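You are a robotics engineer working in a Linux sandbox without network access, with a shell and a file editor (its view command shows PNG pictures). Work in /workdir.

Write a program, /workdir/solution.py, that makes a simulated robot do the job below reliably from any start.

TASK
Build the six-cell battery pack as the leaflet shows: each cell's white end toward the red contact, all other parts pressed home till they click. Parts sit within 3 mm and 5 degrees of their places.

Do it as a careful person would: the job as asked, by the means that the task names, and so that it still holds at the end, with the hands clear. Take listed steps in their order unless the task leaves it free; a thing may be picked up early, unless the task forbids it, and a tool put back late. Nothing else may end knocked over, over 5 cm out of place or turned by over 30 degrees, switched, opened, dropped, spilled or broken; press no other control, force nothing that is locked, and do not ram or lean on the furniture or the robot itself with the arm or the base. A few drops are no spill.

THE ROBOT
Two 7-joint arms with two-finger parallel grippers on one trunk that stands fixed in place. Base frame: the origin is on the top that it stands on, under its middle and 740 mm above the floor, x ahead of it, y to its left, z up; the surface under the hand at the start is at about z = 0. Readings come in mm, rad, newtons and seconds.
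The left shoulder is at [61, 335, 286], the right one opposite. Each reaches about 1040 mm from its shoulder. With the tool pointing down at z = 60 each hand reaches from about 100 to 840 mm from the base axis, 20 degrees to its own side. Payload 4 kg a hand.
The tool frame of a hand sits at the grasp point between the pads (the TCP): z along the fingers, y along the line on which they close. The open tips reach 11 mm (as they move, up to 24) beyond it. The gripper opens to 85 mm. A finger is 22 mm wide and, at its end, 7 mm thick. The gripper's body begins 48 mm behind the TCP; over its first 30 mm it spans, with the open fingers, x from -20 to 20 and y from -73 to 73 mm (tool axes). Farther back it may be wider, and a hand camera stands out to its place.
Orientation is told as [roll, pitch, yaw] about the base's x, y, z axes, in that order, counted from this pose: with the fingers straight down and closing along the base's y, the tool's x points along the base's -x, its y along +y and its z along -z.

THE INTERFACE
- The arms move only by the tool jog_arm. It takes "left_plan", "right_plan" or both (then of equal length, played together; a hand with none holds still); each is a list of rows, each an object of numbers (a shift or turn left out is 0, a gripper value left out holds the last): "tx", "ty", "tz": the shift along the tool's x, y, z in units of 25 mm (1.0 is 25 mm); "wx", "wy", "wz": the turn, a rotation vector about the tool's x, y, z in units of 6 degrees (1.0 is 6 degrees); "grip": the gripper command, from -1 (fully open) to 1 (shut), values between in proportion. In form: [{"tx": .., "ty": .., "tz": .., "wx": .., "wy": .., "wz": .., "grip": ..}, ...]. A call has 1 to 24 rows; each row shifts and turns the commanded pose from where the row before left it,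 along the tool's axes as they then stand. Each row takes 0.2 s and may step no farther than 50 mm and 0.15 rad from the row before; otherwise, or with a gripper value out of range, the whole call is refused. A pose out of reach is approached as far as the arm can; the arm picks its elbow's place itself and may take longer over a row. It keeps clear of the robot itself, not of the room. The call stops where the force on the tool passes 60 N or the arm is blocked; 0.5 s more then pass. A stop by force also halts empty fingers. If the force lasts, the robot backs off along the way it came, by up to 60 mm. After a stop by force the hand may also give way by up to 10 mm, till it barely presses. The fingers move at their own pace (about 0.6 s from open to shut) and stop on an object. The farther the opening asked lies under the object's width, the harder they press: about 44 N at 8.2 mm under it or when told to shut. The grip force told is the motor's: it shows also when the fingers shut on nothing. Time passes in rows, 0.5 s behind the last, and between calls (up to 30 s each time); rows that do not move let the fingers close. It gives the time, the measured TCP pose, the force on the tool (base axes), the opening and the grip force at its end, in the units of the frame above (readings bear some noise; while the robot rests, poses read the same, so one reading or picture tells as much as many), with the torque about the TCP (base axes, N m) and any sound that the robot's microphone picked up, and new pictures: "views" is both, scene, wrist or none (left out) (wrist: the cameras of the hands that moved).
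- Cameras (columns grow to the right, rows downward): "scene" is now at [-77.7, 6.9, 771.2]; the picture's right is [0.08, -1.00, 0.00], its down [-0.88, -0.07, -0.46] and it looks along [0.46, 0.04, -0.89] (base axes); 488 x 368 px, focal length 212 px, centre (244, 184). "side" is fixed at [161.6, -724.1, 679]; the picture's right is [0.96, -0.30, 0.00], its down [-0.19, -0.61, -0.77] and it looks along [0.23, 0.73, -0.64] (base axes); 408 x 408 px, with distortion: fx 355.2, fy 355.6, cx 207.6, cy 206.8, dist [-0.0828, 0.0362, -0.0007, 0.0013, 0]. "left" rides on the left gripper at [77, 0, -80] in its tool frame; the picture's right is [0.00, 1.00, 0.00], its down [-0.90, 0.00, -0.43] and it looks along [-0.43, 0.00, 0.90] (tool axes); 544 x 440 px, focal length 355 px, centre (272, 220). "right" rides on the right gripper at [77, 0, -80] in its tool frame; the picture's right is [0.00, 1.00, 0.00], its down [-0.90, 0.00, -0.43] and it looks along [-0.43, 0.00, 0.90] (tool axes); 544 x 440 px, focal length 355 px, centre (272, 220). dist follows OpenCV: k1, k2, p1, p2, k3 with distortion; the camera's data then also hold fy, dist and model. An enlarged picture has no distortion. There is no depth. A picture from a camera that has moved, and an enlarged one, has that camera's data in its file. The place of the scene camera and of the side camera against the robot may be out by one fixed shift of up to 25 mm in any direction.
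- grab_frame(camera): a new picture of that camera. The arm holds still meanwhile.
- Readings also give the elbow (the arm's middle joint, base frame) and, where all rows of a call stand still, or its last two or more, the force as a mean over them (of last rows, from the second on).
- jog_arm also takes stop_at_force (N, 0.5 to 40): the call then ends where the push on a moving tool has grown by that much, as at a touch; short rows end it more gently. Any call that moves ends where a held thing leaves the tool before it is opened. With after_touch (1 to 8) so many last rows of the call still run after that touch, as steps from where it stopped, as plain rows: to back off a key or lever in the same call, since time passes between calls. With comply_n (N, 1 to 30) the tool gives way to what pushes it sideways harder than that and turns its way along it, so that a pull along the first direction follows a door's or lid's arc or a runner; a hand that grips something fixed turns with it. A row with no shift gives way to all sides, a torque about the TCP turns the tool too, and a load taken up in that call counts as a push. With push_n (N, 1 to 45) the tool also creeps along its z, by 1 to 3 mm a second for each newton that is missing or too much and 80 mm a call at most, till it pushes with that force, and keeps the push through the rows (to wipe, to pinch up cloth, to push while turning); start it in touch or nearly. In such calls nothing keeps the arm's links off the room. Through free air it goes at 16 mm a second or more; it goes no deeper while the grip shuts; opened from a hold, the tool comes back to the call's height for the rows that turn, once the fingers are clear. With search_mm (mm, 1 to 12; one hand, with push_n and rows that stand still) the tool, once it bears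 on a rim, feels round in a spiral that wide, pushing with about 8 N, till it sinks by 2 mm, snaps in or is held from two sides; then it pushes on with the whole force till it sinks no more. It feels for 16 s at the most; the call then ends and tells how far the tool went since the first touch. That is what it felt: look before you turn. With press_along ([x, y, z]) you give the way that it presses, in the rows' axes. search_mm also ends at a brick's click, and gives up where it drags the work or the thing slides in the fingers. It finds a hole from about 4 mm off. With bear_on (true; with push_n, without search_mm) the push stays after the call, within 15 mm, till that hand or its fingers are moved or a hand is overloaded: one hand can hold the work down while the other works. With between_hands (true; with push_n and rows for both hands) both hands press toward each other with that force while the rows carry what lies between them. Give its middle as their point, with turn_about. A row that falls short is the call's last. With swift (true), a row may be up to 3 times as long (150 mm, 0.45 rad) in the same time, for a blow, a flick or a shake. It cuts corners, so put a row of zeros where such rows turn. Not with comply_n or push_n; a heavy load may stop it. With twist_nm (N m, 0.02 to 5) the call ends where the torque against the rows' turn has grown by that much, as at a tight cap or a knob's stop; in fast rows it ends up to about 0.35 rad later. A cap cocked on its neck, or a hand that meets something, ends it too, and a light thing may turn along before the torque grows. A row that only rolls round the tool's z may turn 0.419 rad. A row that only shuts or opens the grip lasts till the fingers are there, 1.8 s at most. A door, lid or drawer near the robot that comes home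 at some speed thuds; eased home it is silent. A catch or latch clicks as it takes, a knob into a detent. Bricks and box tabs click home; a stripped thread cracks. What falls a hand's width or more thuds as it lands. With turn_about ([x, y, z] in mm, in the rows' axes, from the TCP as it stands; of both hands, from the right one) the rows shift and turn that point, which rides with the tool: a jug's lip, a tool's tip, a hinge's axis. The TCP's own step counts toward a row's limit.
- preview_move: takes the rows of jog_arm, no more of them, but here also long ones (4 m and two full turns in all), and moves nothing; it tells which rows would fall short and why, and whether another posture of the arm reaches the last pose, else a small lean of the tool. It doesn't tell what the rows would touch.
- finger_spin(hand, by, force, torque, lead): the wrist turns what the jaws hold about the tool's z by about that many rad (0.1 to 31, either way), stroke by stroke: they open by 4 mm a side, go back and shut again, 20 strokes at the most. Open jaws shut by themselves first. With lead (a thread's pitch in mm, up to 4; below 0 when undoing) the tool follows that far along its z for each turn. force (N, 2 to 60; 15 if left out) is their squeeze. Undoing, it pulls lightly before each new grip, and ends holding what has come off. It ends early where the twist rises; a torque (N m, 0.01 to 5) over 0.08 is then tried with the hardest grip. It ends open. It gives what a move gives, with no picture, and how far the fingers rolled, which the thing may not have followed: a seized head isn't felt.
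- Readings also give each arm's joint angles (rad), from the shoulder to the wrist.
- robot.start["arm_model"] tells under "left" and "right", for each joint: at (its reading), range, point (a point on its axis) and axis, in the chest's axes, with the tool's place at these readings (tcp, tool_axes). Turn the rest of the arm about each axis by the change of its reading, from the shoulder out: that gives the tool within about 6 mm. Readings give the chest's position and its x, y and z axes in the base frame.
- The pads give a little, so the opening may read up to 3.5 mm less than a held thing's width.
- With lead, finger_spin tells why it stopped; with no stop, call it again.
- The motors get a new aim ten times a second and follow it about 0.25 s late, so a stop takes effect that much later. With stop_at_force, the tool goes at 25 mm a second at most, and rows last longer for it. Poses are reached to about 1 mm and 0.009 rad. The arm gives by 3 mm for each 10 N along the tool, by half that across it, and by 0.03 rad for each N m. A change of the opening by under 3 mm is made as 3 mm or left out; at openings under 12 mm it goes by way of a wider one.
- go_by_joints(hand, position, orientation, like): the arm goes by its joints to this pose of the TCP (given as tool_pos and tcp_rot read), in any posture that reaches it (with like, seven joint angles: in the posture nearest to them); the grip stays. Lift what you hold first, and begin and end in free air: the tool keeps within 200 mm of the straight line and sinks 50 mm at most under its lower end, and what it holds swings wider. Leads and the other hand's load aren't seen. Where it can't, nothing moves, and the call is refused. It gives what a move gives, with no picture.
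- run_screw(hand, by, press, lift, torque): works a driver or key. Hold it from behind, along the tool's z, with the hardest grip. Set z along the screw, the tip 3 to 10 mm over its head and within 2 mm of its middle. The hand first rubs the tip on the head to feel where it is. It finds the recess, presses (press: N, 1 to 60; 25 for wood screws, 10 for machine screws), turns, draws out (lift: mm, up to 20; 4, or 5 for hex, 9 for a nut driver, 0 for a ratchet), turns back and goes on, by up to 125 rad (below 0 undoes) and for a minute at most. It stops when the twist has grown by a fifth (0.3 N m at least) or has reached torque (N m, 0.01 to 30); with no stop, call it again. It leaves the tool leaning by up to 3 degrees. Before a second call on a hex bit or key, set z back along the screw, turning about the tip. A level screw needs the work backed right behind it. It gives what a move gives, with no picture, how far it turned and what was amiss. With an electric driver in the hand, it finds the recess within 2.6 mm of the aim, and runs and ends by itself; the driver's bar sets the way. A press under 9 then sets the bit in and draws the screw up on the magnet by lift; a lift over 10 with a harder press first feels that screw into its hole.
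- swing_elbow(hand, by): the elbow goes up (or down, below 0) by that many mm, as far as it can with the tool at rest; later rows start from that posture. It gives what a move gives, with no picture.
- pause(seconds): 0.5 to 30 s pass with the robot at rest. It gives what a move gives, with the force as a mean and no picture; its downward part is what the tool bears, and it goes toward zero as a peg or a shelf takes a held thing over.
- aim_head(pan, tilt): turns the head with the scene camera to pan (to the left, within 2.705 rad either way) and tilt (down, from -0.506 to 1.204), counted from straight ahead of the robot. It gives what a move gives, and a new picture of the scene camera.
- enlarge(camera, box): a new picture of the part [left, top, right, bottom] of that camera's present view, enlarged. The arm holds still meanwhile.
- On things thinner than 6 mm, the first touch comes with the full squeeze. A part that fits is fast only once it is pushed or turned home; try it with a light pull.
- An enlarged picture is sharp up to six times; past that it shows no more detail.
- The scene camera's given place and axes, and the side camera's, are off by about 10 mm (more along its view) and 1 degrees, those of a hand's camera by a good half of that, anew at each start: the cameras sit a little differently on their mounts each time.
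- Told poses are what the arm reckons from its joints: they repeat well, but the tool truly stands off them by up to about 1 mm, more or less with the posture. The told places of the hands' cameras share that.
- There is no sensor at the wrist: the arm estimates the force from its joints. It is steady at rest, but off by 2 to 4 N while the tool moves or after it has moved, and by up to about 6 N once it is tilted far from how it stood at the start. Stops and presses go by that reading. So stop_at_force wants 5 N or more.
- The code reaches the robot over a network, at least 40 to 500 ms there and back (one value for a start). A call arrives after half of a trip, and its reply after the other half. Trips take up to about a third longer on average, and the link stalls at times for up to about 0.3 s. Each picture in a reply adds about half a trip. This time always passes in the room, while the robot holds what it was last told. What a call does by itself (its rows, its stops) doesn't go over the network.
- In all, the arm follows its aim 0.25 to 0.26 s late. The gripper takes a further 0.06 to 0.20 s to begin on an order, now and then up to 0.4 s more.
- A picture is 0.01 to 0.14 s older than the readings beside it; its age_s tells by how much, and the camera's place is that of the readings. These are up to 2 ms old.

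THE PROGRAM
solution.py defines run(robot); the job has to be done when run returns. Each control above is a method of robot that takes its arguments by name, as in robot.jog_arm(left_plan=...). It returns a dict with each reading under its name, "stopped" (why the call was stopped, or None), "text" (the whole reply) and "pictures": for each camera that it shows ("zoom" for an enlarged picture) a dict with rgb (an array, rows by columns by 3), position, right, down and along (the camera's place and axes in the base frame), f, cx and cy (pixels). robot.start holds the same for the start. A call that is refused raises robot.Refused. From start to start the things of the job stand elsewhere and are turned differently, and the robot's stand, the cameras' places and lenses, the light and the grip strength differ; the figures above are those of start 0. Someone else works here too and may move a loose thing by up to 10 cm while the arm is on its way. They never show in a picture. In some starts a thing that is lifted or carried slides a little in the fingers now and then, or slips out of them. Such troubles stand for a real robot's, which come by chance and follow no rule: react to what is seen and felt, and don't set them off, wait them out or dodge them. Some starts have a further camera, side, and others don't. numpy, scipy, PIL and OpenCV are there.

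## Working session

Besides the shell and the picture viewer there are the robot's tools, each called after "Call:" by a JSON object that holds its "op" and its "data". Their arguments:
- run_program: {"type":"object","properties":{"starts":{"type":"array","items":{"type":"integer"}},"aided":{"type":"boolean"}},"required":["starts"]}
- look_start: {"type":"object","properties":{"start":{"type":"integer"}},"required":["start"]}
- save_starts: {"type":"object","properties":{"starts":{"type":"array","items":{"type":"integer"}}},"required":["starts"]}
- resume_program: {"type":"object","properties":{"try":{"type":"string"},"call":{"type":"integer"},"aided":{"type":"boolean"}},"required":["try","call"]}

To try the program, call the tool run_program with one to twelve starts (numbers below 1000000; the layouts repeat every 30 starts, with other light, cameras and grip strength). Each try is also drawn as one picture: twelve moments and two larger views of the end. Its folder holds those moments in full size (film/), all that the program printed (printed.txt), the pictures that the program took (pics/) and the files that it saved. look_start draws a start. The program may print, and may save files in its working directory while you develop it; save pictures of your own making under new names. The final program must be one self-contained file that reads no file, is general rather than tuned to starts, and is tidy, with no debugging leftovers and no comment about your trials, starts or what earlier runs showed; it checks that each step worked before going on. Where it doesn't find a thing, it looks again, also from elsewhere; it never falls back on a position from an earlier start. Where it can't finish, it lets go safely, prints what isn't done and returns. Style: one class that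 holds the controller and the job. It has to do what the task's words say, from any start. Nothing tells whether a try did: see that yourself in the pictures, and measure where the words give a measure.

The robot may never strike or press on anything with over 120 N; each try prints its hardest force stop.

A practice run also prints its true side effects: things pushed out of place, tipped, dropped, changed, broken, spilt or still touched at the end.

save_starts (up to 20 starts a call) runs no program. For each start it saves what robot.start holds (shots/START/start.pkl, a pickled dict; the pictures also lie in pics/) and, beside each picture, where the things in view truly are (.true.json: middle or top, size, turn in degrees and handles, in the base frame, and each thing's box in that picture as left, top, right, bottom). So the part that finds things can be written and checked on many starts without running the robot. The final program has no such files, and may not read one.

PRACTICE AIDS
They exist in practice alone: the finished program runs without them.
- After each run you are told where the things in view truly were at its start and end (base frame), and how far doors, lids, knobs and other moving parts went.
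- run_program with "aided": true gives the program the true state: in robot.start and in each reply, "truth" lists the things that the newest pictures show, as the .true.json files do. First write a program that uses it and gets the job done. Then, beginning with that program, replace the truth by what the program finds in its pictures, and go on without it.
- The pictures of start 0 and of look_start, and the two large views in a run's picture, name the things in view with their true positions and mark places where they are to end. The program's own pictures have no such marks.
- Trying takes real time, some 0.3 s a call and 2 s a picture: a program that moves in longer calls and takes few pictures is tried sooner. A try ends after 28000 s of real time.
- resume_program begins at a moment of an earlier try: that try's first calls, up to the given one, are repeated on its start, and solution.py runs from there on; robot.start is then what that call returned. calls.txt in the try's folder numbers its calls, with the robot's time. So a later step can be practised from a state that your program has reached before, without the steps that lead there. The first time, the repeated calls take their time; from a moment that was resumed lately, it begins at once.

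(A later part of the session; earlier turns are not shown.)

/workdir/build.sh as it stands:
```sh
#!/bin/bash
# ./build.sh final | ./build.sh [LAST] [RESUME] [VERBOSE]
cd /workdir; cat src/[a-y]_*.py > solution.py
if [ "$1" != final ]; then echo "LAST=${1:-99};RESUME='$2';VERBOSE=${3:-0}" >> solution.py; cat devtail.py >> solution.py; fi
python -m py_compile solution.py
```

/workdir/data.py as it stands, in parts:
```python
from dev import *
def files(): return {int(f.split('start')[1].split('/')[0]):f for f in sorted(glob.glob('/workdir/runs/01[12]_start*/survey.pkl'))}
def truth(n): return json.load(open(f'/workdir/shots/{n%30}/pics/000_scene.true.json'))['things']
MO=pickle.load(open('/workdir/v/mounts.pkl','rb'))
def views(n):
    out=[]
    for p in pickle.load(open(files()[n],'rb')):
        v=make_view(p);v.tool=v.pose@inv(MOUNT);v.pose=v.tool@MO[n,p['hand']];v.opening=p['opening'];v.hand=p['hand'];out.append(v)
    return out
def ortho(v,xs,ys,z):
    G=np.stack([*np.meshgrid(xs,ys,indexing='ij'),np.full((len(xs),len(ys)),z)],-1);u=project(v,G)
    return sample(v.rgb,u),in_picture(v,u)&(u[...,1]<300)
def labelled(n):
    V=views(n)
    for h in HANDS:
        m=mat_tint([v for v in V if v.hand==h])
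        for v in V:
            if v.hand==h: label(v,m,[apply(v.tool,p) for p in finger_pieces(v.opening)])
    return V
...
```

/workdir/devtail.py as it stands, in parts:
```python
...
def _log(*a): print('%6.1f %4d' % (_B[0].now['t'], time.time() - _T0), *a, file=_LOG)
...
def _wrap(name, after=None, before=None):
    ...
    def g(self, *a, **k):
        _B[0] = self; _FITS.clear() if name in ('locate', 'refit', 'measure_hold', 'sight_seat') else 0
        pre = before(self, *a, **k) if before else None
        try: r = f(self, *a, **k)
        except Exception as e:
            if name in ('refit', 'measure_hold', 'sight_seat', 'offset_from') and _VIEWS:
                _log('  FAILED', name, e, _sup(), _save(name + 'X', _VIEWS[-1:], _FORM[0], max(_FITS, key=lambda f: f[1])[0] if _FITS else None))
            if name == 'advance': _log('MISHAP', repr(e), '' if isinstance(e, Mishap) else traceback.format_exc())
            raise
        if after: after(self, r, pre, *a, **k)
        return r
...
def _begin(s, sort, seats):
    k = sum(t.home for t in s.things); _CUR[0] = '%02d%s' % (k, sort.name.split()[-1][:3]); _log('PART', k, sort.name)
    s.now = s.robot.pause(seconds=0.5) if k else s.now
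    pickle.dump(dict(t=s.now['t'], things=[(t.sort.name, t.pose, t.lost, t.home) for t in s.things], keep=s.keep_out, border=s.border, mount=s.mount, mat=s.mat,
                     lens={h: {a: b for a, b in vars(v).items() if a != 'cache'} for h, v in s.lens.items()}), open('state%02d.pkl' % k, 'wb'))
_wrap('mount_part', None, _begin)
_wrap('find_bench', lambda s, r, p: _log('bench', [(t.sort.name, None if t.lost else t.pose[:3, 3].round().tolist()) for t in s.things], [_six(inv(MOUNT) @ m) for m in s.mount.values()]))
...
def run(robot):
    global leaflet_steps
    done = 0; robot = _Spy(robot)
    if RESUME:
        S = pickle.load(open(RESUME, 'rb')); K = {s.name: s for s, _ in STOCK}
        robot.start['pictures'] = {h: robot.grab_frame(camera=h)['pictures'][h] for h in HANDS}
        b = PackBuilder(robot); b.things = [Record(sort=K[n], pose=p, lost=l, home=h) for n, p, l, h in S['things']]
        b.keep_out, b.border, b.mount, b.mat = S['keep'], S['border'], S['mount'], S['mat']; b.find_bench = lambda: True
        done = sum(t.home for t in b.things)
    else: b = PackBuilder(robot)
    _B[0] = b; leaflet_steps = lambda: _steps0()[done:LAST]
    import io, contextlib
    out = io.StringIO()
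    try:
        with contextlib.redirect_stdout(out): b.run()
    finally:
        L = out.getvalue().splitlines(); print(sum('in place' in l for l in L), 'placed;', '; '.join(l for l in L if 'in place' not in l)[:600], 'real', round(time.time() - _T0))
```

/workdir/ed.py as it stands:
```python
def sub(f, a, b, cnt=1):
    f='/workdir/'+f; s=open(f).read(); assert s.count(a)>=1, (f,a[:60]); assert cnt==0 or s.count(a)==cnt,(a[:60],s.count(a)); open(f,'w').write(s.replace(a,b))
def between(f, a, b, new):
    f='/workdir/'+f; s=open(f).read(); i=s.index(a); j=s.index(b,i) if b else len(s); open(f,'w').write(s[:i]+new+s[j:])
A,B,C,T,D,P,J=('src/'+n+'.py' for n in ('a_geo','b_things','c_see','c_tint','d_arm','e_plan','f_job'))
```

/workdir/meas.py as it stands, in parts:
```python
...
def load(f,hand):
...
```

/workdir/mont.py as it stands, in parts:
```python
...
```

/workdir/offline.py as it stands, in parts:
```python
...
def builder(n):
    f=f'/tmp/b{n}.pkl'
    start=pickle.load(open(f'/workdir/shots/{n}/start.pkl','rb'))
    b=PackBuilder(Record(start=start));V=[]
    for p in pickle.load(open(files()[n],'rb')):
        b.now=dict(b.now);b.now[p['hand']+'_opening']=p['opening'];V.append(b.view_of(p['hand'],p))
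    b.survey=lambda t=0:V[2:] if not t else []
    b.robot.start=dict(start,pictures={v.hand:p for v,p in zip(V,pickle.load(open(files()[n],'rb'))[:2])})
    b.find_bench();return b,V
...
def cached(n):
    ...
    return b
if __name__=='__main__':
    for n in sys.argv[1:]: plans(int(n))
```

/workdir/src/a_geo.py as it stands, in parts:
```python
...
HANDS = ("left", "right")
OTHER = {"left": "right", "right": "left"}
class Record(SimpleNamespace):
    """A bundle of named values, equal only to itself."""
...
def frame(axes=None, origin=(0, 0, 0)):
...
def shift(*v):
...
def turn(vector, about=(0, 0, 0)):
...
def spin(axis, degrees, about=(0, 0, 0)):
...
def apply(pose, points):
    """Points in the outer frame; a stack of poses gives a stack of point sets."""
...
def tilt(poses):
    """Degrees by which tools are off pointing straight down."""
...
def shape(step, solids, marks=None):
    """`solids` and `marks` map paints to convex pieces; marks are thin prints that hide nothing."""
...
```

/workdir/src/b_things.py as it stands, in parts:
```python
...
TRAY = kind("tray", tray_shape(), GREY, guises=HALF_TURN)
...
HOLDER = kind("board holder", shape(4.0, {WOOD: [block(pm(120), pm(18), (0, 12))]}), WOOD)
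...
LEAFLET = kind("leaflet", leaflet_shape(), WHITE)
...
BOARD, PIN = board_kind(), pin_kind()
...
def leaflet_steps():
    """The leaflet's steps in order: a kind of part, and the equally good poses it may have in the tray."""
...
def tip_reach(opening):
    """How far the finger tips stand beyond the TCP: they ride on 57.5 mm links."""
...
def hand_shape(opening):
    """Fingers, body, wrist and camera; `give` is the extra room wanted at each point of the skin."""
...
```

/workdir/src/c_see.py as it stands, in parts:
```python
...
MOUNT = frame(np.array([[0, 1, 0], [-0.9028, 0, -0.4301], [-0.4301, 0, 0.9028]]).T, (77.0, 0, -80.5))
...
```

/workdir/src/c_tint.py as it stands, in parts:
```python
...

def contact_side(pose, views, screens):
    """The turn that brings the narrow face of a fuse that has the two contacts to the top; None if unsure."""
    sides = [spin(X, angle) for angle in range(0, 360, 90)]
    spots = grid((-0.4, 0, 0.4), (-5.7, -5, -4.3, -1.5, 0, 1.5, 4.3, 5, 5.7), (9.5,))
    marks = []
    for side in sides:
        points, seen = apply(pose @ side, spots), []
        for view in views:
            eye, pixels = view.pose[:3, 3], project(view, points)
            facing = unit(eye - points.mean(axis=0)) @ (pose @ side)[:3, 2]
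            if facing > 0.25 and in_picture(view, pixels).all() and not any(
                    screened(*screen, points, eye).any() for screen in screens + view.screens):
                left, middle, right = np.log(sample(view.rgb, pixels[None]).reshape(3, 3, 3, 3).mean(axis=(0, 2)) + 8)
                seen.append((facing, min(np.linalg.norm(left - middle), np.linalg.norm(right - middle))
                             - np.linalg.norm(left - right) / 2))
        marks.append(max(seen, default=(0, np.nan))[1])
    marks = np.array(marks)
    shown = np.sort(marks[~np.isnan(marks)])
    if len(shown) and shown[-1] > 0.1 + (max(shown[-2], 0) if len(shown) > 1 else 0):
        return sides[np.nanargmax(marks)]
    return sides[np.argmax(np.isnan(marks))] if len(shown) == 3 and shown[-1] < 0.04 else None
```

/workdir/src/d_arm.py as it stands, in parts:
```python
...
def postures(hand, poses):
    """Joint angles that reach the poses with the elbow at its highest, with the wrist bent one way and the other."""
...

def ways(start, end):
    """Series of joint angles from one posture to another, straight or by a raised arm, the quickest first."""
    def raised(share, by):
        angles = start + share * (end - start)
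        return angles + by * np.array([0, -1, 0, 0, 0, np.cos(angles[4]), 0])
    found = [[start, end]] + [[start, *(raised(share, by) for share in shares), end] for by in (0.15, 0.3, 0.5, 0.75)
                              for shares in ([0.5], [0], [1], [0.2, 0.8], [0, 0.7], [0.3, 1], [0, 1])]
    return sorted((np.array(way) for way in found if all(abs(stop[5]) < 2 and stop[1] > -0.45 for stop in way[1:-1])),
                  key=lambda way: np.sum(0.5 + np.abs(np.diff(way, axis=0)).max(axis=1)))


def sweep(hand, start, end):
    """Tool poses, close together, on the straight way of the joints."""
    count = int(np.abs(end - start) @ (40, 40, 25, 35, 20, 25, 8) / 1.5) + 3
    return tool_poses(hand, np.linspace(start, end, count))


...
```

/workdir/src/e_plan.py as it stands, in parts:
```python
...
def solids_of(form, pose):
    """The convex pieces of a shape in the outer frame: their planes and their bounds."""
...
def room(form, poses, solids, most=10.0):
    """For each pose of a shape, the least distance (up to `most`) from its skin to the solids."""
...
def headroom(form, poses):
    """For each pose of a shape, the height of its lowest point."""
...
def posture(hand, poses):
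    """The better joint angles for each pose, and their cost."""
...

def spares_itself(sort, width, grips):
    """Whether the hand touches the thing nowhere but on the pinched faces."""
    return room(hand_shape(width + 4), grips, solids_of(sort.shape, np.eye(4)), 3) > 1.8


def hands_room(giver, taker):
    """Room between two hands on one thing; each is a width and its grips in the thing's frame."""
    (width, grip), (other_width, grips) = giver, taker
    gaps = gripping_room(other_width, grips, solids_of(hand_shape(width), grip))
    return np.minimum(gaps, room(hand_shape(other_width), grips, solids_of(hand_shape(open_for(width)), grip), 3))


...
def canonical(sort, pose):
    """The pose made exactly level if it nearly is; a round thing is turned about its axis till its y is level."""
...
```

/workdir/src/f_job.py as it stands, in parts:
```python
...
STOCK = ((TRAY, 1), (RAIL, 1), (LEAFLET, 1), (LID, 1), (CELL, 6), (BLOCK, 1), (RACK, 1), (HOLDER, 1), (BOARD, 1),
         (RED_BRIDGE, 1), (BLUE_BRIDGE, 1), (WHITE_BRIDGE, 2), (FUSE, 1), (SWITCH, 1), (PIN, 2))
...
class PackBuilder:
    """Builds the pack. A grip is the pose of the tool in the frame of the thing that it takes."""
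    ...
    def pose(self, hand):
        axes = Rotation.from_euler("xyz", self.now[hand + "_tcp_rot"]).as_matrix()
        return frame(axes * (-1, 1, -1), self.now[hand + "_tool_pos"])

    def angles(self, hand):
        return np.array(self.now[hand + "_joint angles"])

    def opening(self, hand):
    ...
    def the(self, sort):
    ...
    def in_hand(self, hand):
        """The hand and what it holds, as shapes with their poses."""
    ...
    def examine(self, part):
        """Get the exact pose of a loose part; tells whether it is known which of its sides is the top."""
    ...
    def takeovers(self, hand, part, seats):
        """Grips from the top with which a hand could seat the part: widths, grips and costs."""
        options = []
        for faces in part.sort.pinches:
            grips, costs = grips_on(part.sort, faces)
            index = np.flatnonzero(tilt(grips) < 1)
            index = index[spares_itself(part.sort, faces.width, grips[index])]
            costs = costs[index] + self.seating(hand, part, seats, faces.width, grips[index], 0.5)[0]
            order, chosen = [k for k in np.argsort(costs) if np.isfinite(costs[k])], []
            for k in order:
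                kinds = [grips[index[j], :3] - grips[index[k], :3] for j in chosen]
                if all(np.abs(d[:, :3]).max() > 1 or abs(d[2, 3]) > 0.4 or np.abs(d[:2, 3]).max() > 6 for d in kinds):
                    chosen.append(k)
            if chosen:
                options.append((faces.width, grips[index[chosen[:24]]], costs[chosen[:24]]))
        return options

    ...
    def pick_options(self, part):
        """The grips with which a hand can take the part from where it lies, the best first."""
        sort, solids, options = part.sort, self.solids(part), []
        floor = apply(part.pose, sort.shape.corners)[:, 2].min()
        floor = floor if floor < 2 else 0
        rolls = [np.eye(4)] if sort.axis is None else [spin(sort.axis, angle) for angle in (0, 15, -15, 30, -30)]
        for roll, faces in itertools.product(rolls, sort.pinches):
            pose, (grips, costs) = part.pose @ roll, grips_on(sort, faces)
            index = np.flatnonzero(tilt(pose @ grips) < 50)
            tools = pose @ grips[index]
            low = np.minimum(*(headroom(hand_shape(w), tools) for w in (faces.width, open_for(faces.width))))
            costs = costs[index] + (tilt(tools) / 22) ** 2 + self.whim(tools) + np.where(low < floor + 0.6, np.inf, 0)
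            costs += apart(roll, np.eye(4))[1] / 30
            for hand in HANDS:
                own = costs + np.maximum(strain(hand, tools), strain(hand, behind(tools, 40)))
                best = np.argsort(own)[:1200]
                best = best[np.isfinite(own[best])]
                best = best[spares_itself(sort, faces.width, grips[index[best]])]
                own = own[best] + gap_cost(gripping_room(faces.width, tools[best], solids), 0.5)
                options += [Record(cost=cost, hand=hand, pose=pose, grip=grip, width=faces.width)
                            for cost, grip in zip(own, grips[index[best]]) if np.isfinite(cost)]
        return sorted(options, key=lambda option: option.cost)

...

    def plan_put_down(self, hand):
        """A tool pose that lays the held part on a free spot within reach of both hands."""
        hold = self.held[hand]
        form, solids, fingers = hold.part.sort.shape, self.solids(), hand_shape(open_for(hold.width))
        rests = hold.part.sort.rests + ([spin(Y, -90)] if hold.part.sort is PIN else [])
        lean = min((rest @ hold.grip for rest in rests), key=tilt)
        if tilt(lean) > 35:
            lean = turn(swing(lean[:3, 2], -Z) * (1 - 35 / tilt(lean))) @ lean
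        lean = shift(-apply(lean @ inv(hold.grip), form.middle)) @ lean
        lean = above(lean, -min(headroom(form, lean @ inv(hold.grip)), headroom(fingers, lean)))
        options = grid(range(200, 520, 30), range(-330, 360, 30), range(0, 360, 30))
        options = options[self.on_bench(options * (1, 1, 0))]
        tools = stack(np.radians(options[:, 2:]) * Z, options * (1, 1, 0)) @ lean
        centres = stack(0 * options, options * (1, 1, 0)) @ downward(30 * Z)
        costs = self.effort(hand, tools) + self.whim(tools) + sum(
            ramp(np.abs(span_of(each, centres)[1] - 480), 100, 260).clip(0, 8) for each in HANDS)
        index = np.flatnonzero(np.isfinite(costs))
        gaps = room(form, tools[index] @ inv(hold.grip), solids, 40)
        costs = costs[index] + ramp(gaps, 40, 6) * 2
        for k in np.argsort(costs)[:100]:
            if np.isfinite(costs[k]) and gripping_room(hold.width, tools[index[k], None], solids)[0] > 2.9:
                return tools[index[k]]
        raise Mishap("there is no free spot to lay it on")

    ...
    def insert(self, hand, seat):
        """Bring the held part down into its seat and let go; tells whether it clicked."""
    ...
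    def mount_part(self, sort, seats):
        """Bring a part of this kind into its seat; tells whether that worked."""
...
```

Call:
{"op": "run_program", "data": {"starts": [1,4]}}

```text
start 1: the program ran to its end; ended at 348 s after 121 calls; force stops 0; side effects: wb minus is still touched; picture: runs/017_start1/film.png
truly, at the start (base frame, mm): lithium cell middle [289.0, 339.0, 17.0], turned -107.0 degrees; lithium cell middle [335.0, 326.0, 17.0], turned 73.0 degrees; lithium cell middle [381.0, 312.0, 17.0], turned -107.0 degrees; lithium cell middle [263.0, 251.0, 17.0], turned 73.0 degrees; lithium cell middle [309.0, 237.0, 17.0], turned 73.0 degrees; lithium cell middle [355.0, 224.0, 17.0], turned -107.0 degrees; blue contact bridge middle [234.0, -267.0, 3.0], turned -86.0 degrees; red contact bridge middle [533.0, -277.0, 3.0], turned -42.0 degrees; white contact bridge middle [354.0, 5.0, 3.0], turned 18.0 degrees; white contact bridge middle [518.0, -164.0, 3.0], turned -99.0 degrees; protection board middle [516.0, -14.0, 21.0], turned -85.0 degrees; yellow fuse middle [288.0, -357.0, 3.0], turned -94.0 degrees; white thermal switch middle [236.0, -429.0, 3.0], turned -53.0 degrees; battery lid middle [203.0, -58.0, 7.0], turned -88.0 degrees; locking pin middle [326.0, -412.0, 7.0], turned -116.0 degrees; locking pin middle [294.0, -297.0, 7.0], turned -94.0 degrees
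truly, at the end (base frame, mm): lithium cell middle [289.0, 339.0, 17.0], turned -107.0 degrees; lithium cell middle [335.0, 326.0, 17.0], turned 73.0 degrees; lithium cell middle [381.0, 312.0, 17.0], turned -107.0 degrees; lithium cell middle [263.0, 251.0, 17.0], turned 73.0 degrees; lithium cell middle [309.0, 237.0, 17.0], turned 73.0 degrees; lithium cell middle [355.0, 224.0, 17.0], turned -107.0 degrees; blue contact bridge middle [321.0, -158.0, 80.0], turned 105.0 degrees; red contact bridge middle [420.0, -143.0, 23.0], turned -90.0 degrees; white contact bridge middle [354.0, 5.0, 3.0], turned 18.0 degrees; white contact bridge middle [518.0, -164.0, 3.0], turned -99.0 degrees; protection board middle [516.0, -14.0, 21.0], turned -85.0 degrees; yellow fuse middle [288.0, -357.0, 3.0], turned -94.0 degrees; white thermal switch middle [236.0, -429.0, 3.0], turned -53.0 degrees; battery lid middle [203.0, -58.0, 7.0], turned -88.0 degrees; locking pin middle [326.0, -412.0, 7.0], turned -116.0 degrees; locking pin middle [294.0, -297.0, 7.0], turned -94.0 degrees
1 placed; red bridge: there is no free way for the arm; red bridge: it slipped out of the fingers; blue bridge: there is no free way for the arm; blue bridge: there is no free way for the arm; blue bridge: there is no free way for the arm; blue bridge: there is no free way for the arm; blue bridge: there is no free way for the arm; blue bridge: there is no free way for the arm; blue bridge: there is no free way for the arm; blue bridge: there is no free way for the arm; blue bridge: there is no free way for the arm; blue bridge: there is no free way for the arm; blue bridge: there is no free way for the real 238

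start 4: the program ran to its end; ended at 137 s after 51 calls; force stops 0; side effects: wb plus is still touched; picture: runs/017_start4/film.png
truly, at the start (base frame, mm): lithium cell middle [247.0, 323.0, 17.0], turned -92.0 degrees; lithium cell middle [295.0, 321.0, 17.0], turned 88.0 degrees; lithium cell middle [342.0, 319.0, 17.0], turned -92.0 degrees; lithium cell middle [243.0, 231.0, 17.0], turned 88.0 degrees; lithium cell middle [291.0, 229.0, 17.0], turned 88.0 degrees; lithium cell middle [339.0, 227.0, 17.0], turned -92.0 degrees; blue contact bridge middle [288.0, -333.0, 3.0], turned -81.0 degrees; red contact bridge middle [214.0, -54.0, 3.0], turned 148.0 degrees; white contact bridge middle [362.0, -88.0, 3.0], turned -165.0 degrees; white contact bridge middle [399.0, -434.0, 3.0], turned -66.0 degrees; protection board middle [524.0, -40.0, 21.0], turned -90.0 degrees; yellow fuse middle [508.0, -204.0, 3.0], turned -80.0 degrees; white thermal switch middle [476.0, 25.0, 3.0], turned 87.0 degrees; battery lid middle [284.0, 25.0, 7.0], turned -82.0 degrees; locking pin middle [530.0, -378.0, 7.0], turned -32.0 degrees; locking pin middle [294.0, -282.0, 7.0], turned -169.0 degrees
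truly, at the end (base frame, mm): lithium cell middle [247.0, 323.0, 17.0], turned -92.0 degrees; lithium cell middle [295.0, 321.0, 17.0], turned 88.0 degrees; lithium cell middle [342.0, 319.0, 17.0], turned -92.0 degrees; lithium cell middle [243.0, 231.0, 17.0], turned 88.0 degrees; lithium cell middle [291.0, 229.0, 17.0], turned 88.0 degrees; lithium cell middle [339.0, 227.0, 17.0], turned -92.0 degrees; blue contact bridge middle [288.0, -333.0, 3.0], turned -81.0 degrees; red contact bridge middle [321.0, -159.0, 80.0], turned 105.0 degrees; white contact bridge middle [362.0, -88.0, 3.0], turned -165.0 degrees; white contact bridge middle [399.0, -434.0, 3.0], turned -66.0 degrees; protection board middle [524.0, -40.0, 21.0], turned -90.0 degrees; yellow fuse middle [508.0, -204.0, 3.0], turned -80.0 degrees; white thermal switch middle [476.0, 25.0, 3.0], turned 87.0 degrees; battery lid middle [284.0, 25.0, 7.0], turned -82.0 degrees; locking pin middle [530.0, -378.0, 7.0], turned -32.0 degrees; locking pin middle [294.0, -282.0, 7.0], turned -169.0 degrees
0 placed; red bridge: there is no free way for the arm; red bridge: there is no free way for the arm; red bridge: there is no free way for the arm; red bridge: there is no free way for the arm; red bridge: there is no free way for the arm; red bridge: there is no free way for the arm; red bridge: there is no free way for the arm; red bridge: there is no free way for the arm; red bridge: there is no free way for the arm; red bridge: there is no free way for the arm; red bridge: there is no free way for the arm; red bridge: there is no free way for the arm; red bridge: there is no free way for the arm; re real 107
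```

```bash
cd /workdir; cut -c1-200 runs/017_start1/log.txt | head -50; echo; cut -c1-200 runs/017_start4/log.txt | head -24
```

```text
  71.0   51 bench [('tray', [420.0, -36.0, -0.0]), ('rail', [516.0, -469.0, 0.0]), ('leaflet', [668.0, -10.0, 0.0]), ('lid', [203.0, -58.0, 0.0]), ('cell', [355.0, 223.0, 17.0]), ('cell', [336.0, 327.
  71.0   51 PART 0 red bridge
 108.9   67   locate True [ 531.9 -277.3    3.2  102.9  -39.3  102.9] moved [2.2 3. ] (88 78 87 91 93 83) like 0.75 o001_00bri_locate
 108.9   67   examine True 
 108.9   72  PICK right w 19.0 cost 0.5 tilt 0 tip [-1.9  0.   0. ] appr [-1.  0.  0.]
 122.1   78   refit r [ 0.5  0.4 -1.4] [-0.   0.   0.1] (88 88 45) o002_00bri_refit
 127.7   80   took r 18.9
 129.4   82   hold r w 19.0 moved [-1.1  0.2  0.7] [ 0.1 -0.5  0.3] (89 89 89) o003_00bri_hold
 129.4   84  HANDOVER from right w 52.4 cost 3.7 tip [-0.   0.   2.5] at [ 320. -160.   80.]
 146.1   95 MISHAP Mishap('there is no free way for the arm') 
 146.1   97  HANDOVER from right w 52.4 cost 4.6 tip [-0.   0.   2.5] at [280. 160.  80.]
 154.2  102      REFUSED go_by_joints it found no way there; nothing moved [277. 144.  96.] [ 1.   0.6  0.   2.3  0.4 -0.6 -1.7]
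 154.2  104      cmd r  [358.4, -110.9, 138.4] F [-0.9, 0.6, 0.4] w 0.0 heard: thud stopped (right hand): the held thing left the tool; the commanded pose is now the measured one
 156.8  104 MISHAP Mishap('it slipped out of the fingers') 
 173.1  113   seek [403.9 -56.8  19.7   8.1  75.2  -6.6] o004_00bri_seek
 193.8  122   locate True [406.4 -55.3  21.3   4.4  60.   -7.7] moved [ 3.3 15.7] (90 80 94 85 90 81) like 0.71 o005_00bri_locate
 193.8  122   examine True 
 193.8  130  PICK left w 52.4 cost 3.5 tilt 30 tip [2.7 0.  7.1] appr [1. 0. 0.]
 210.0  137   refit l [ 0.2 -0.6 -0.7] [-0.  -0.1  0. ] (94 94 50) o006_00bri_refit
 215.8  139   took l 52.4
 217.5  141   hold l w 52.5 moved [-2.3 -0.   1.7] [-0.2 -0.6 -0.5] (82 84 83) o007_00bri_hold
 217.5  143  HANDOVER from left w 5.4 cost 6.8 tip [  0.  -13.1   0.1] at [ 280. -160.   80.]
 238.0  156   hold l w 52.5 moved [-0.2  0.   0.2] [-0.1 -0.2 -0. ] (84 84 83) o008_00bri_hold
 238.0  157   refit r [-1.3  1.5  1. ] [ 0.  -0.3  0.2] (91 91 80) o009_00bri_refit
 244.4  160   took r 5.6
 257.0  169   hold r w 5.5 moved [-0.4 -0.5 -0.3] [0.7 0.4 0.3] (86 69 66) o010_00bri_hold
 257.0  169  INSERT right
 263.9  174   hold r w 5.5 moved [ 0.1 -0.1 -0. ] [ 0.2 -0.3  0.1] (83 53 79) o011_00bri_hold
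 263.9  175   sight r [-1.6  0.5 -0.7] [ 0.  -0.1  0. ] (87 87 60) o012_00bri_sight
 269.8  180      cmd r {'push_n': 18} [431.8, -142.7, 45.3] F [-2.2, -1.0, 17.3] w 5.3 heard: snap
 276.7  182   inserted, click True
 276.7  183   sight r [-1.3  1.  -1. ] [-0.1  0.   0. ] (83 83 60) o013_00bri_sight
 276.7  183   offset [0.9 1.5] [-0.2 -0.6  0.6 -0.7  1.2  0.5] (83 83 60 92 82) o014_00bri_offset
 276.7  183 PART 1 blue bridge
 297.0  192   locate True [ 234.4 -267.4    4.4   66.3   71.1  -66.3] moved [3.3 4.9] (88 79 91 85 89 79) like 0.73 o015_01bri_locate
 297.0  192   examine True 
 297.0  197  PICK left w 19.0 cost 0.5 tilt 0 tip [1.9 0.  0. ] appr [1. 0. 0.]
 316.0  205   refit l [-1.2  0.  -0.4] [-0. -0.  0.] (95 95 48) o016_01bri_refit
 321.1  207   took l 18.9
 322.8  208   hold l w 19.0 moved [-1.1 -0.1  1.4] [-0.1 -0.4  0.5] (88 88 88) o017_01bri_hold
 322.8  210  HANDOVER from left w 52.4 cost 3.7 tip [-0.   0.   2.5] at [ 320. -160.   80.]
 337.5  220   hold l w 19.0 moved [0. 0. 0.] [-0.1  0.1 -0. ] (90 90 90) o018_01bri_hold
 337.5  221   refit r [-1.1  2.8 -0.4] [-0.5  0.1  0.1] (84 83 52) o019_01bri_refit
 344.4  225   took r 52.4
 347.8  228 MISHAP Mishap('there is no free way for the arm') 
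 347.8  228  INSERT right
 347.8  228 MISHAP Mishap('there is no free way for the arm') 
 347.8  228  PUTDOWN right
 347.8  229 MISHAP Mishap('there is no free way for the arm') 
 347.8  229  PUTDOWN right

  62.0   48 bench [('tray', [421.0, -34.0, 0.0]), ('rail', [525.0, -466.0, -0.0]), ('leaflet', [666.0, -38.0, 0.0]), ('lid', [285.0, 26.0, 0.0]), ('cell', [339.0, 227.0, 17.0]), ('cell', [342.0, 321.0
  62.0   48 PART 0 red bridge
  94.6   61   locate True [ 213.6  -53.7    3.7 -109.4   31.   109.4] moved [1.9 2.8] (82 71 81 86 84 74) like 0.75 o001_00bri_locate
  94.6   61   examine True 
  94.6   68  PICK left w 19.0 cost 0.5 tilt 0 tip [1.9 0.  0. ] appr [1. 0. 0.]
 104.8   72   refit l [ 0.4  0.5 -1. ] [-0.   0.  -0.1] (88 88 50) o002_00bri_refit
 109.6   74   took l 18.8
 111.0   75   hold l w 19.0 moved [-0.7 -0.2  1.1] [ 0.2 -0.5 -0.2] (90 90 89) o003_00bri_hold
 111.0   77  HANDOVER from left w 52.4 cost 3.7 tip [-0.   0.   2.5] at [ 320. -160.   80.]
 128.8   89   hold l w 19.0 moved [-0.   0.   0.1] [-0.2  0.   0. ] (90 90 90) o004_00bri_hold
 128.8   90   refit r [1.7 2.5 0.9] [ 0.2 -0.7  0.5] (90 92 60) o005_00bri_refit
 134.2   93   took r 52.4
 137.1   96 MISHAP Mishap('there is no free way for the arm') 
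 137.1   96  INSERT right
 137.1   96 MISHAP Mishap('there is no free way for the arm') 
 137.1   96  PUTDOWN right
 137.1   97 MISHAP Mishap('there is no free way for the arm') 
 137.1   97  PUTDOWN right
 137.1   98 MISHAP Mishap('there is no free way for the arm') 
 137.1   98  PUTDOWN right
 137.1   98 MISHAP Mishap('there is no free way for the arm') 
 137.1   98  PUTDOWN right
 137.1   99 MISHAP Mishap('there is no free way for the arm') 
 137.1   99  PUTDOWN right
```

```bash
cd /workdir && tail -8 runs/017_start4/calls.txt | cut -c1-300; ls runs/017_start4 | head -30; grep -n go_by runs/017_start1/calls.txt | sed -n 14,22p | cut -c1-330
```

```text
44 124.0 s jog_arm
45 128.8 s go_by_joints
46 128.9 s enlarge
47 129.2 s enlarge
48 132.7 s jog_arm
49 134.2 s jog_arm
50 135.7 s jog_arm
51 137.1 s jog_arm
calls.txt
film
film.png
log.txt
o001_00bri_locate.jpg
o001_00bri_locate.pkl
o002_00bri_refit.jpg
o003_00bri_hold.jpg
o003_00bri_hold.pkl
o004_00bri_hold.jpg
o004_00bri_hold.pkl
o005_00bri_refit.jpg
pics
printed.txt
solution.py
state00.pkl
34:34 104.0 s go_by_joints
35:35 108.9 s go_by_joints
38:38 122.1 s go_by_joints
44:44 138.2 s go_by_joints
45:45 144.6 s go_by_joints
47:47 154.2 s go_by_joints
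48:48 156.8 s go_by_joints
49:49 160.4 s go_by_joints
52:52 167.2 s go_by_joints
```

```bash
cd /workdir && cat > fake.py <<'E'
from offline import *
class Fake:
    class Refused(Exception): pass
    def __init__(s,b): s.b=b;s.now=dict(b.now,text='',stopped=None);s.P={h:b.pose(h) for h in HANDS};s.t=0
    def put(s,h,P,q):
        s.P[h]=P;s.now=dict(s.now);s.now.update({h+'_tool_pos':P[:3,3].tolist(),h+'_tcp_rot':Rotation.from_matrix(P[:3,:3]*(-1,1,-1)).as_euler('xyz').tolist(),h+'_joint angles':list(q),'text':''});return s.now
    def go_by_joints(s,hand,position,orientation,like):
        s.t+=1.2+2.86*np.abs(np.array(like)-s.now[hand+'_joint angles']).max()
        return s.put(hand,frame(Rotation.from_euler('xyz',orientation).as_matrix()*(-1,1,-1),position),like)
    def jog_arm(s,**k):
        h=next(h for h in HANDS if h+'_plan' in k);P=s.P[h];g=None
        for r in k[h+'_plan']:
            P=P@frame(turn(np.radians([6*r.get('w'+a,0) for a in 'xyz']))[:3,:3],[25*r.get('t'+a,0) for a in 'xyz']);g=r.get('grip',g)
        s.t+=.8+.2*len(k[h+'_plan']);Q=postures(h,P);n=s.put(h,P,Q[np.abs(Q-s.now[h+'_joint angles']).max(1).argmin()])
        if g is not None: n[h+'_opening']=max((1-g)*42.6,s.width if g==1 else 0)
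        if 'push_n' in k: n['text']='heard: snap'
        return n
def dry(n,verbose=False,last=99):
    b=cached(n);R=b.robot=Fake(b);out=[]
    for t in b.things:
        if not t.lost: t.pose=canonical(t.sort,t.pose)
    b.look=lambda h,*a:Record(hand=h,pose=b.pose(h)@MOUNT);b.locate=lambda *a:True;b.refit=lambda h,p,pose,s:pose;b.measure_hold=lambda h:None
    b.sight_seat=lambda h,p,s:(b.the(TRAY).pose@s,None);b.offset_from=lambda *a:(0,0)
    PackBuilder.examine.__globals__['contact_side']=lambda *a:np.eye(4)
    def wrap(name,f):
        g=getattr(b,name)
        def w(*a): f(*a);return g(*a)
        setattr(b,name,w)
    def tk(h,p,pose,g,w): R.width=w;out.append('%s%d/%d'%(h[0],w,tilt(pose@g)))
    wrap('take',tk);wrap('put_down',lambda h:out.append('DOWN'))
    adv=b.advance
    def advance(*a):
        try: return adv(*a)
        except Mishap as e:
            if verbose: raise
            out.append('!'+str(e)[9:22]);raise
    b.advance=advance;dry.b=b;t0=time.time()
    import io,contextlib
    with contextlib.redirect_stdout(io.StringIO()):
        for sort,seats in leaflet_steps()[:last]:
            out.append('|'+sort.name.split()[-1][:2])
            part=min((t for t in b.things if t.sort is sort and not t.home),key=lambda t:t.lost)
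            if part.lost: part.home=True;out.append('lost');continue
            if not b.mount_part(sort,seats):
                out.append('FAIL');b.held=dict.fromkeys(HANDS);part.home=True;part.pose=b.the(TRAY).pose@seats[0]
    out=[k+('x%d'%c if c>1 else '') for k,c in ((k,len(list(g))) for k,g in itertools.groupby(out))]
    print(n,' '.join(out),'sim',round(R.t),'cpu',round(time.time()-t0),flush=True)
if __name__=='__main__':
    for n in sys.argv[1:]: dry(int(n))
E
cat dev.py | head -20; cat > /tmp/t.py <<'E'
import sys;sys.path.insert(0,'/workdir')
from fake import *
import traceback
for n in (0,3,5):
  try: dry(n,True,3)
  except Mishap as e:
    b=dry.b;tb=e.__traceback__
    while tb.tb_next: tb=tb.tb_next
    L=tb.tb_frame.f_locals;h,g=L['hand'],L['goal'];s,en=b.angles(h),posture(h,g)[0];print(n,h,s,en,g[:3,3],b.pose(h)[:3,3])
    solids=b.solids()+[so for sh in b.in_hand(OTHER[h]) for so in solids_of(*sh)]
    for way in ways(s,en)[:40:4]:
        print(len(way),[(round(room(hand_shape(b.opening(h)),P,solids,20).min()),round(headroom(hand_shape(b.opening(h)),P).min()),round(np.linalg.norm(P[:,:3,3]-np.linspace(P[0,:3,3],P[-1,:3,3],len(P)),axis=1).max())) for P in (sweep(h,*l) for l in zip(way,way[1:]))])
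    break
E
python /tmp/t.py
```

```text
import os;os.environ.setdefault('OPENBLAS_NUM_THREADS','1')
import glob,pickle,json,sys,time
exec(''.join(open(f).read() for f in sorted(glob.glob('/workdir/src/[a-y]_*.py'))))
from mont import mont
np.set_printoptions(precision=2,suppress=True,linewidth=170)
def overlay(view,things,gain=1.4,label='',screens=()):
    im=np.clip(view.rgb[...,::-1]*float(gain),0,255).astype(np.uint8).copy()
    for k,(t,p) in enumerate(things):
        for q in project(view,apply(p,t.at[visible_edges(t,p,view,screens)])).round().astype(int): im[q[1]:q[1]+1,q[0]:q[0]+2]=(255,0,255)
    cv2.putText(im,str(label),(4,14),0,.5,(0,255,255),1)
    return im
def six(p): return np.r_[p[:3,3],rotvec(p)*1000]
0 |br r19/0 l52/45 |br r52/9 l5/45 |br l52/6 r5/45 sim 230 cpu 28
3 |br r52/5 l5/59 |br r19/0 l52/45 |br r52/2 l5/37 sim 243 cpu 28
5 |br r19/4 l52/45 |br r52/0 l5/45 |br l52/10 r5/44 DOWNx12 FAIL sim 226 cpu 41
```

```bash
cd /workdir && sed -i 's/            if verbose: raise$/            if verbose: raise RuntimeError(e)/' fake.py && sed -i 's/except Mishap as e:/except RuntimeError as e:\n    e=e.args[0]/; s/for n in (0,3,5)/for n in (5,)/' /tmp/t.py && python /tmp/t.py
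```

```text
5 left [-0.66 -0.06 -0.    1.88  0.    1.33  2.05] [ 0.88  0.53  0.    2.33  0.61 -0.54 -0.23] [ 307.51 -113.4   128.24] [280. 500. 320.]
2 [(-60, 106, 252)]
3 [(-53, 151, 237), (20, 107, 1)]
3 [(-37, 242, 196), (20, 107, 10)]
4 [(20, 301, 1), (-18, 211, 104), (20, 107, 27)]
4 [(20, 301, 9), (9, 270, 104), (20, 107, 39)]
```

```bash
cd /workdir && python - <<'E'
from ed import *
between(D,'def ways','def sweep','''def ways(start, end):
    """Series of joint angles from one posture to another, straight or by a raised arm, the quickest first."""
    random = np.random.default_rng(0)

    def stop(share, lift, scatter):
        angles = start + np.clip(share + scatter * random.normal(size=7), 0, 1) * (end - start)
        return angles + lift * np.array([0, -1, 0, 0, 0, np.cos(angles[4]), 0])
    found = [np.array([start, *(stop(share, lift, scatter) for share in shares), end])
             for scatter in [0] + [0.5] * 12 for lift in (0.15, 0.3, 0.5, 0.75)
             for shares in ([0.5], [0.1], [0.9], [0.2, 0.8], [0, 0.7], [0.3, 1], [0, 1])]
    found = [way for way in found if np.all(np.abs(way[1:-1, 5]) < 2) and np.all(way[1:-1, 1] > -0.45)]
    return sorted([np.array([start, end]), *found], key=lambda way: np.sum(0.5 + np.abs(np.diff(way, axis=0)).max(axis=1)))


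''')
V='devtail.py'
sub(V,"            if name == 'advance': _log('MISHAP', repr(e), ","            if name == 'advance': _N[0] += 1; _state(self, 'mishap%03d.pkl' % _N[0]); _log('MISHAP', _N[0], repr(e), ")
between(V,"    pickle.dump(dict(t=s.now['t']","_wrap('mount_part'","""    _state(s, 'state%02d.pkl' % k)
def _state(s, f):
    pickle.dump(dict(now={a: b for a, b in s.now.items() if a != 'pictures'}, things=[dict(vars(t), sort=t.sort.name) for t in s.things], keep=s.keep_out, border=s.border, mount=s.mount, mat=s.mat, aim=s.aim, setbacks=s.setbacks,
                     held={h: v and dict(vars(v), part=s.things.index(v.part)) for h, v in s.held.items()}), open(f, 'wb'))
def _restore(b, f):
    S = pickle.load(open(f, 'rb')); K = {s.name: s for s, _ in STOCK}
    b.things = [Record(**dict(t, sort=K[t['sort']])) for t in S['things']]
    b.keep_out, b.border, b.mount, b.mat, b.aim, b.setbacks, b.now = S['keep'], S['border'], S['mount'], S['mat'], S['aim'], S['setbacks'], S['now']
    b.held = {h: v and Record(**dict(v, part=b.things[v['part']])) for h, v in S['held'].items()}
    return b
""")
between(V,"        S = pickle.load(open(RESUME","        done = sum","""        robot.start['pictures'] = {h: robot.grab_frame(camera=h)['pictures'][h] for h in HANDS}
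        b = _restore(PackBuilder(robot), RESUME); b.find_bench = lambda: True; b.now = robot.start
""")
open('fake.py','a').write('''
_t=open('/workdir/devtail.py').read();exec(_t[_t.index('def _restore'):_t.index("_wrap('mount_part'")])
def state(f): return _restore(PackBuilder(Record(start=pickle.load(open('/workdir/shots/0/start.pkl','rb')))),'/workdir/runs/'+f)
''')
E
(python fake.py 5 0 3 6 > /tmp/f1.txt 2>&1 &) ; timeout 570 python fake.py 9 13 16 ; cat /tmp/f1.txt
```

```text
9 |br l19/3 r52/45 |br l19/4 r52/45 |br r52/2 l5/52 |br l52/7 r5/30 |ce l18/0 |ce l18/0 |ce l18/0 |ce l18/0 |ce l18/0 |ce l18/0 |bo r28/0 |sw r19/13 l19/45 |fu r19/15 l19/44 |li r60/0 |pi r5/2 l13/37 |pi l5/0 r13/37 sim 1006 cpu 216
13 |br l19/2 r52/59 |br l19/3 r52/59 |br r52/12 l5/67 |br l52/0 r5/45 |ce r18/0 |ce l18/15 |ce l18/0 |ce r18/0 |ce l18/0 |ce l18/0 |bo r28/21 l8/45 |sw l19/5 DOWN r19/9 l19/29 |fu r19/5 l19/29 |li l60/0 |pi r5/2 l13/22 |pi l5/9 r13/59 sim 1112 cpu 252
5 |br r19/4 l52/45 |br r52/0 l5/45 |br l52/10 r5/44 |br r52/5 l5/29 |ce l18/0 |ce l18/15 |ce l18/14 |ce l18/0 |ce r18/0 |ce r18/0 |bo !no room to grx14 FAIL |sw r19/6 l19/67 |fu r19/3 DOWN r19/0 l19/45 |li l60/0 |pi r5/3 l13/37 |pi l5/2 r13/67 sim 1239 cpu 240
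0 |br r19/0 l52/45 |br r52/9 l5/45 |br l52/6 r5/45 |br l52/9 r5/37 |ce l18/15 |ce l18/14 |ce r18/0 |ce l18/14 |ce l18/15 |ce l18/15 |bo !no room to grx14 FAIL |sw r19/11 l19/37 |fu r19/4 l19/44 |li l60/0 |pi r5/5 l13/45 |pi l5/1 r13/37 sim 1174 cpu 199
```

```bash
cd /workdir && sleep 200; cat /tmp/f1.txt | tail -n +3; cat > /tmp/t.py <<'E'
import sys;sys.path.insert(0,'/workdir')
from fake import *
for n in (0,3,5,6,13,21,22,29):
    b=cached(n);p=b.the(BOARD);t=[x for x in truth(n) if 'board' in x['name']][0]
    p.pose=canonical(BOARD,p.pose)
    print(n,'true',t['middle'],t.get('size'),t.get('turn'),'est',apply(p.pose,BOARD.shape.middle),'Z',p.pose[:3,2],'X',p.pose[:3,0],'holder',b.the(HOLDER).pose[:2,3],'leaf',b.the(LEAFLET).pose[:2,3],len(b.pick_options(p)))
print(t)
E
python /tmp/t.py
```

```text
3 |br r52/5 l5/45 |br r19/0 l52/45 |br r52/2 l5/37 |br l52/4 r5/44 |ce l18/0 |ce l18/15 |ce l18/0 |ce l18/15 |ce l18/0 |ce l18/0 |bo l28/5 r8/37 |sw l19/7 r19/44 |fu r19/4 l19/44 |li r60/0 |pi r5/14 l13/45 |pi r5/5 l13/52 sim 1061 cpu 190Traceback (most recent call last):
  File "/tmp/t.py", line 6, in <module>
    print(n,'true',t['middle'],t.get('size'),t.get('turn'),'est',apply(p.pose,BOARD.shape.middle),'Z',p.pose[:3,2],'X',p.pose[:3,0],'holder',b.the(HOLDER).pose[:2,3],'leaf',b.the(LEAFLET).pose[:2,3],len(b.pick_options(p)))
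                   ~^^^^^^^^^^
KeyError: 'middle'
```

```bash
cd /workdir && sed -i "s/t\['middle'\],t.get('size'),t.get('turn')/list(t.values())[1:4]/" /tmp/t.py && python /tmp/t.py
```

```text
0 true [[556.0, 43.0, 4.0], [220.0, 8.0, 25.0], -90.0] est [553.57  43.68   5.57] Z [-0.97 -0.   -0.25] X [ 0.25  0.01 -0.97] holder [525.94  14.16] leaf [681.06   9.23] 0
3 true [[534.0, 257.0, 4.0], [220.0, 8.0, 25.0], -86.0] est [532.77 258.22   4.01] Z [-0.98 -0.09  0.16] X [ 0.16 -0.    0.99] holder [517.56  75.2 ] leaf [679.73  64.65] 374
5 true [[503.0, -88.0, 21.0], [220.0, 8.0, 25.0], -89.0] est [507.62 -78.53   3.3 ] Z [ 0.24  0.02 -0.97] X [0.97 0.02 0.24] holder [502.69 -87.96] leaf [680.22 -36.72] 0
6 true [[475.0, -88.0, 8.0], [220.0, 8.0, 25.0], -89.0] est [472.12 -88.21  13.41] Z [-0.86  0.04  0.52] X [-0.52 -0.06 -0.85] holder [525.59 -35.7 ] leaf [679.73 -36.68] 67
13 true [[507.0, -9.0, 4.0], [220.0, 8.0, 25.0], 90.0] est [504.61  -3.14   8.73] Z [0.93 0.   0.36] X [-0.36  0.04  0.93] holder [470.32 -28.01] leaf [630.25 -48.44] 115
21 true [[506.0, 187.0, 13.0], [220.0, 8.0, 25.0], -96.0] est [506.84 187.19  10.37] Z [-0.78  0.08 -0.62] X [ 0.61 -0.05 -0.79] holder [521.62  90.61] leaf [680.16  64.83] 183
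22 true [[445.0, 63.0, 8.0], [220.0, 8.0, 25.0], -94.0] est [445.57  64.67   6.33] Z [-0.96  0.08 -0.27] X [ 0.27 -0.01 -0.96] holder [476.38 -34.11] leaf [630.06 -35.72] 183
29 true [[535.0, 19.0, 9.0], [220.0, 8.0, 25.0], 87.0] est [536.    13.77   9.05] Z [ 0.95 -0.1  -0.3 ] X [-0.31 -0.05 -0.95] holder [505.94 -50.33] leaf [679.62 -34.61] 121
{'name': 'protection board', 'centre': [535.0, 19.0, 9.0], 'size': [220.0, 8.0, 25.0], 'yaw': 87.0, 'tilt': 119, 'foot_top_z': [-1.0, 20.0], 'box': [192, 138, 251, 142]}
```

```bash
cd /workdir && python - <<'E'
from ed import *
between(P,'def spares_itself','def hands_room','''def grazing(sort, width, grips):
    """The cost of the hand's coming near the thing anywhere but on the pinched faces."""
    gaps = room(hand_shape(width + 4), grips, solids_of(sort.shape, np.eye(4)), 3)
    return np.where(gaps < 0.3, np.inf, 4 * np.maximum(1.8 - gaps, 0))


''')
sub(J,'''            index = index[spares_itself(part.sort, faces.width, grips[index])]
            costs = costs[index] + self.seating''','''            index = index[grazing(part.sort, faces.width, grips[index]) == 0]
            costs = costs[index] + self.seating''')
sub(J,'''                best = best[spares_itself(sort, faces.width, grips[index[best]])]
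''','''                own[best] += grazing(sort, faces.width, grips[index[best]])
                best = best[np.isfinite(own[best])]
''')
E
cat > /tmp/t.py <<'E'
import sys;sys.path.insert(0,'/workdir')
from fake import *
b=cached(0);p=b.the(BOARD);p.pose=shift(556,43,4)@spin(Y,-90)@shift(0,0,-12.5)
b.the(HOLDER).pose[0,3]=525.4
for o in b.pick_options(p)[:3]: print(o.cost,o.hand,o.width,apply(o.grip,(0,0,tip_reach(o.width))),tilt(o.pose@o.grip))
E
python /tmp/t.py; ./build.sh 99
```

```text
3.5486456542482046 right 28.0 [-3.2   0.    9.06] 0.0
3.5755615652121095 right 28.0 [-3.2  0.   8. ] 0.0
3.693396927638774 right 28.0 [-3.2   0.    6.94] 0.0
```

Call:
{"op": "run_program", "data": {"starts": [1,4]}}

```text
start 1: the program ran to its end; ended at 793 s after 276 calls; force stops 0; side effects: wb right is still touched; picture: runs/018_start1/film.png
truly, at the start (base frame, mm): lithium cell middle [289.0, 339.0, 17.0], turned -107.0 degrees; lithium cell middle [335.0, 326.0, 17.0], turned 73.0 degrees; lithium cell middle [381.0, 312.0, 17.0], turned -107.0 degrees; lithium cell middle [263.0, 251.0, 17.0], turned 73.0 degrees; lithium cell middle [309.0, 237.0, 17.0], turned 73.0 degrees; lithium cell middle [355.0, 224.0, 17.0], turned -107.0 degrees; blue contact bridge middle [234.0, -267.0, 3.0], turned -86.0 degrees; red contact bridge middle [533.0, -277.0, 3.0], turned -42.0 degrees; white contact bridge middle [354.0, 5.0, 3.0], turned 18.0 degrees; white contact bridge middle [518.0, -164.0, 3.0], turned -99.0 degrees; protection board middle [516.0, -14.0, 21.0], turned -85.0 degrees; yellow fuse middle [288.0, -357.0, 3.0], turned -94.0 degrees; white thermal switch middle [236.0, -429.0, 3.0], turned -53.0 degrees; battery lid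 middle [203.0, -58.0, 7.0], turned -88.0 degrees; locking pin middle [326.0, -412.0, 7.0], turned -116.0 degrees; locking pin middle [294.0, -297.0, 7.0], turned -94.0 degrees
truly, at the end (base frame, mm): lithium cell middle [289.0, 339.0, 17.0], turned -107.0 degrees; lithium cell middle [335.0, 326.0, 17.0], turned 73.0 degrees; lithium cell middle [381.0, 312.0, 17.0], turned -107.0 degrees; lithium cell middle [263.0, 251.0, 17.0], turned 73.0 degrees; lithium cell middle [309.0, 237.0, 17.0], turned 73.0 degrees; lithium cell middle [355.0, 224.0, 17.0], turned -107.0 degrees; blue contact bridge middle [419.0, 73.0, 23.0], turned -90.0 degrees; red contact bridge middle [420.0, -143.0, 23.0], turned -90.0 degrees; white contact bridge middle [420.0, -71.0, 23.0], turned -90.0 degrees; white contact bridge middle [320.0, 0.0, 129.0], turned -90.0 degrees; protection board middle [516.0, -14.0, 21.0], turned -85.0 degrees; yellow fuse middle [288.0, -357.0, 3.0], turned -94.0 degrees; white thermal switch middle [236.0, -429.0, 3.0], turned -53.0 degrees; battery lid middle [203.0, -58.0, 7.0], turned -88.0 degrees; locking pin middle [326.0, -412.0, 7.0], turned -116.0 degrees; locking pin middle [294.0, -297.0, 7.0], turned -94.0 degrees
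3 placed; white bridge: it slipped out of the fingers; white bridge: the fingers did not get hold of it; white bridge: the fingers did not get hold of it; white bridge: the fingers did not get hold of it; white bridge: the fingers did not get hold of it; white bridge: the fingers did not get hold of it; white bridge: there is no free way for the arm; white bridge: there is no free way for the arm; white bridge: there is no free way for the arm; white bridge: there is no free way for the arm; white bridge: there is no free way for the arm; white bridge: there is no free way for the arm; white bridge: the real 652

start 4: the program ran to its end; ended at 1632 s after 740 calls; force stops 0; side effects: none; picture: runs/018_start4/film.png
truly, at the start (base frame, mm): lithium cell middle [247.0, 323.0, 17.0], turned -92.0 degrees; lithium cell middle [295.0, 321.0, 17.0], turned 88.0 degrees; lithium cell middle [342.0, 319.0, 17.0], turned -92.0 degrees; lithium cell middle [243.0, 231.0, 17.0], turned 88.0 degrees; lithium cell middle [291.0, 229.0, 17.0], turned 88.0 degrees; lithium cell middle [339.0, 227.0, 17.0], turned -92.0 degrees; blue contact bridge middle [288.0, -333.0, 3.0], turned -81.0 degrees; red contact bridge middle [214.0, -54.0, 3.0], turned 148.0 degrees; white contact bridge middle [362.0, -88.0, 3.0], turned -165.0 degrees; white contact bridge middle [399.0, -434.0, 3.0], turned -66.0 degrees; protection board middle [524.0, -40.0, 21.0], turned -90.0 degrees; yellow fuse middle [508.0, -204.0, 3.0], turned -80.0 degrees; white thermal switch middle [476.0, 25.0, 3.0], turned 87.0 degrees; battery lid middle [284.0, 25.0, 7.0], turned -82.0 degrees; locking pin middle [530.0, -378.0, 7.0], turned -32.0 degrees; locking pin middle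 [294.0, -282.0, 7.0], turned -169.0 degrees
truly, at the end (base frame, mm): lithium cell middle [247.0, 323.0, 17.0], turned -92.0 degrees; lithium cell middle [295.0, 321.0, 17.0], turned 88.0 degrees; lithium cell middle [343.0, 319.0, 17.0], turned -92.0 degrees; lithium cell middle [243.0, 231.0, 17.0], turned 88.0 degrees; lithium cell middle [291.0, 229.0, 17.0], turned 88.0 degrees; lithium cell middle [437.0, -107.0, 22.0], turned -90.0 degrees; blue contact bridge middle [421.0, 72.0, 23.0], turned -90.0 degrees; red contact bridge middle [421.0, -144.0, 23.0], turned -90.0 degrees; white contact bridge middle [421.0, -72.0, 23.0], turned -90.0 degrees; white contact bridge middle [421.0, 0.0, 23.0], turned -90.0 degrees; protection board middle [524.0, -40.0, 21.0], turned -90.0 degrees; yellow fuse middle [508.0, -204.0, 3.0], turned -80.0 degrees; white thermal switch middle [476.0, 25.0, 3.0], turned 87.0 degrees; battery lid middle [284.0, 25.0, 7.0], turned -82.0 degrees; locking pin middle [530.0, -378.0, 7.0], turned -32.0 degrees; locking pin middle [294.0, -282.0, 7.0], turned -169.0 degrees
4 placed; white bridge: there is no free way for the arm; white bridge: its place can't be made out; Not done: cell, cell, cell, cell, cell, cell, board, thermal switch, yellow fuse, lid, pin, pin real 1312
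```

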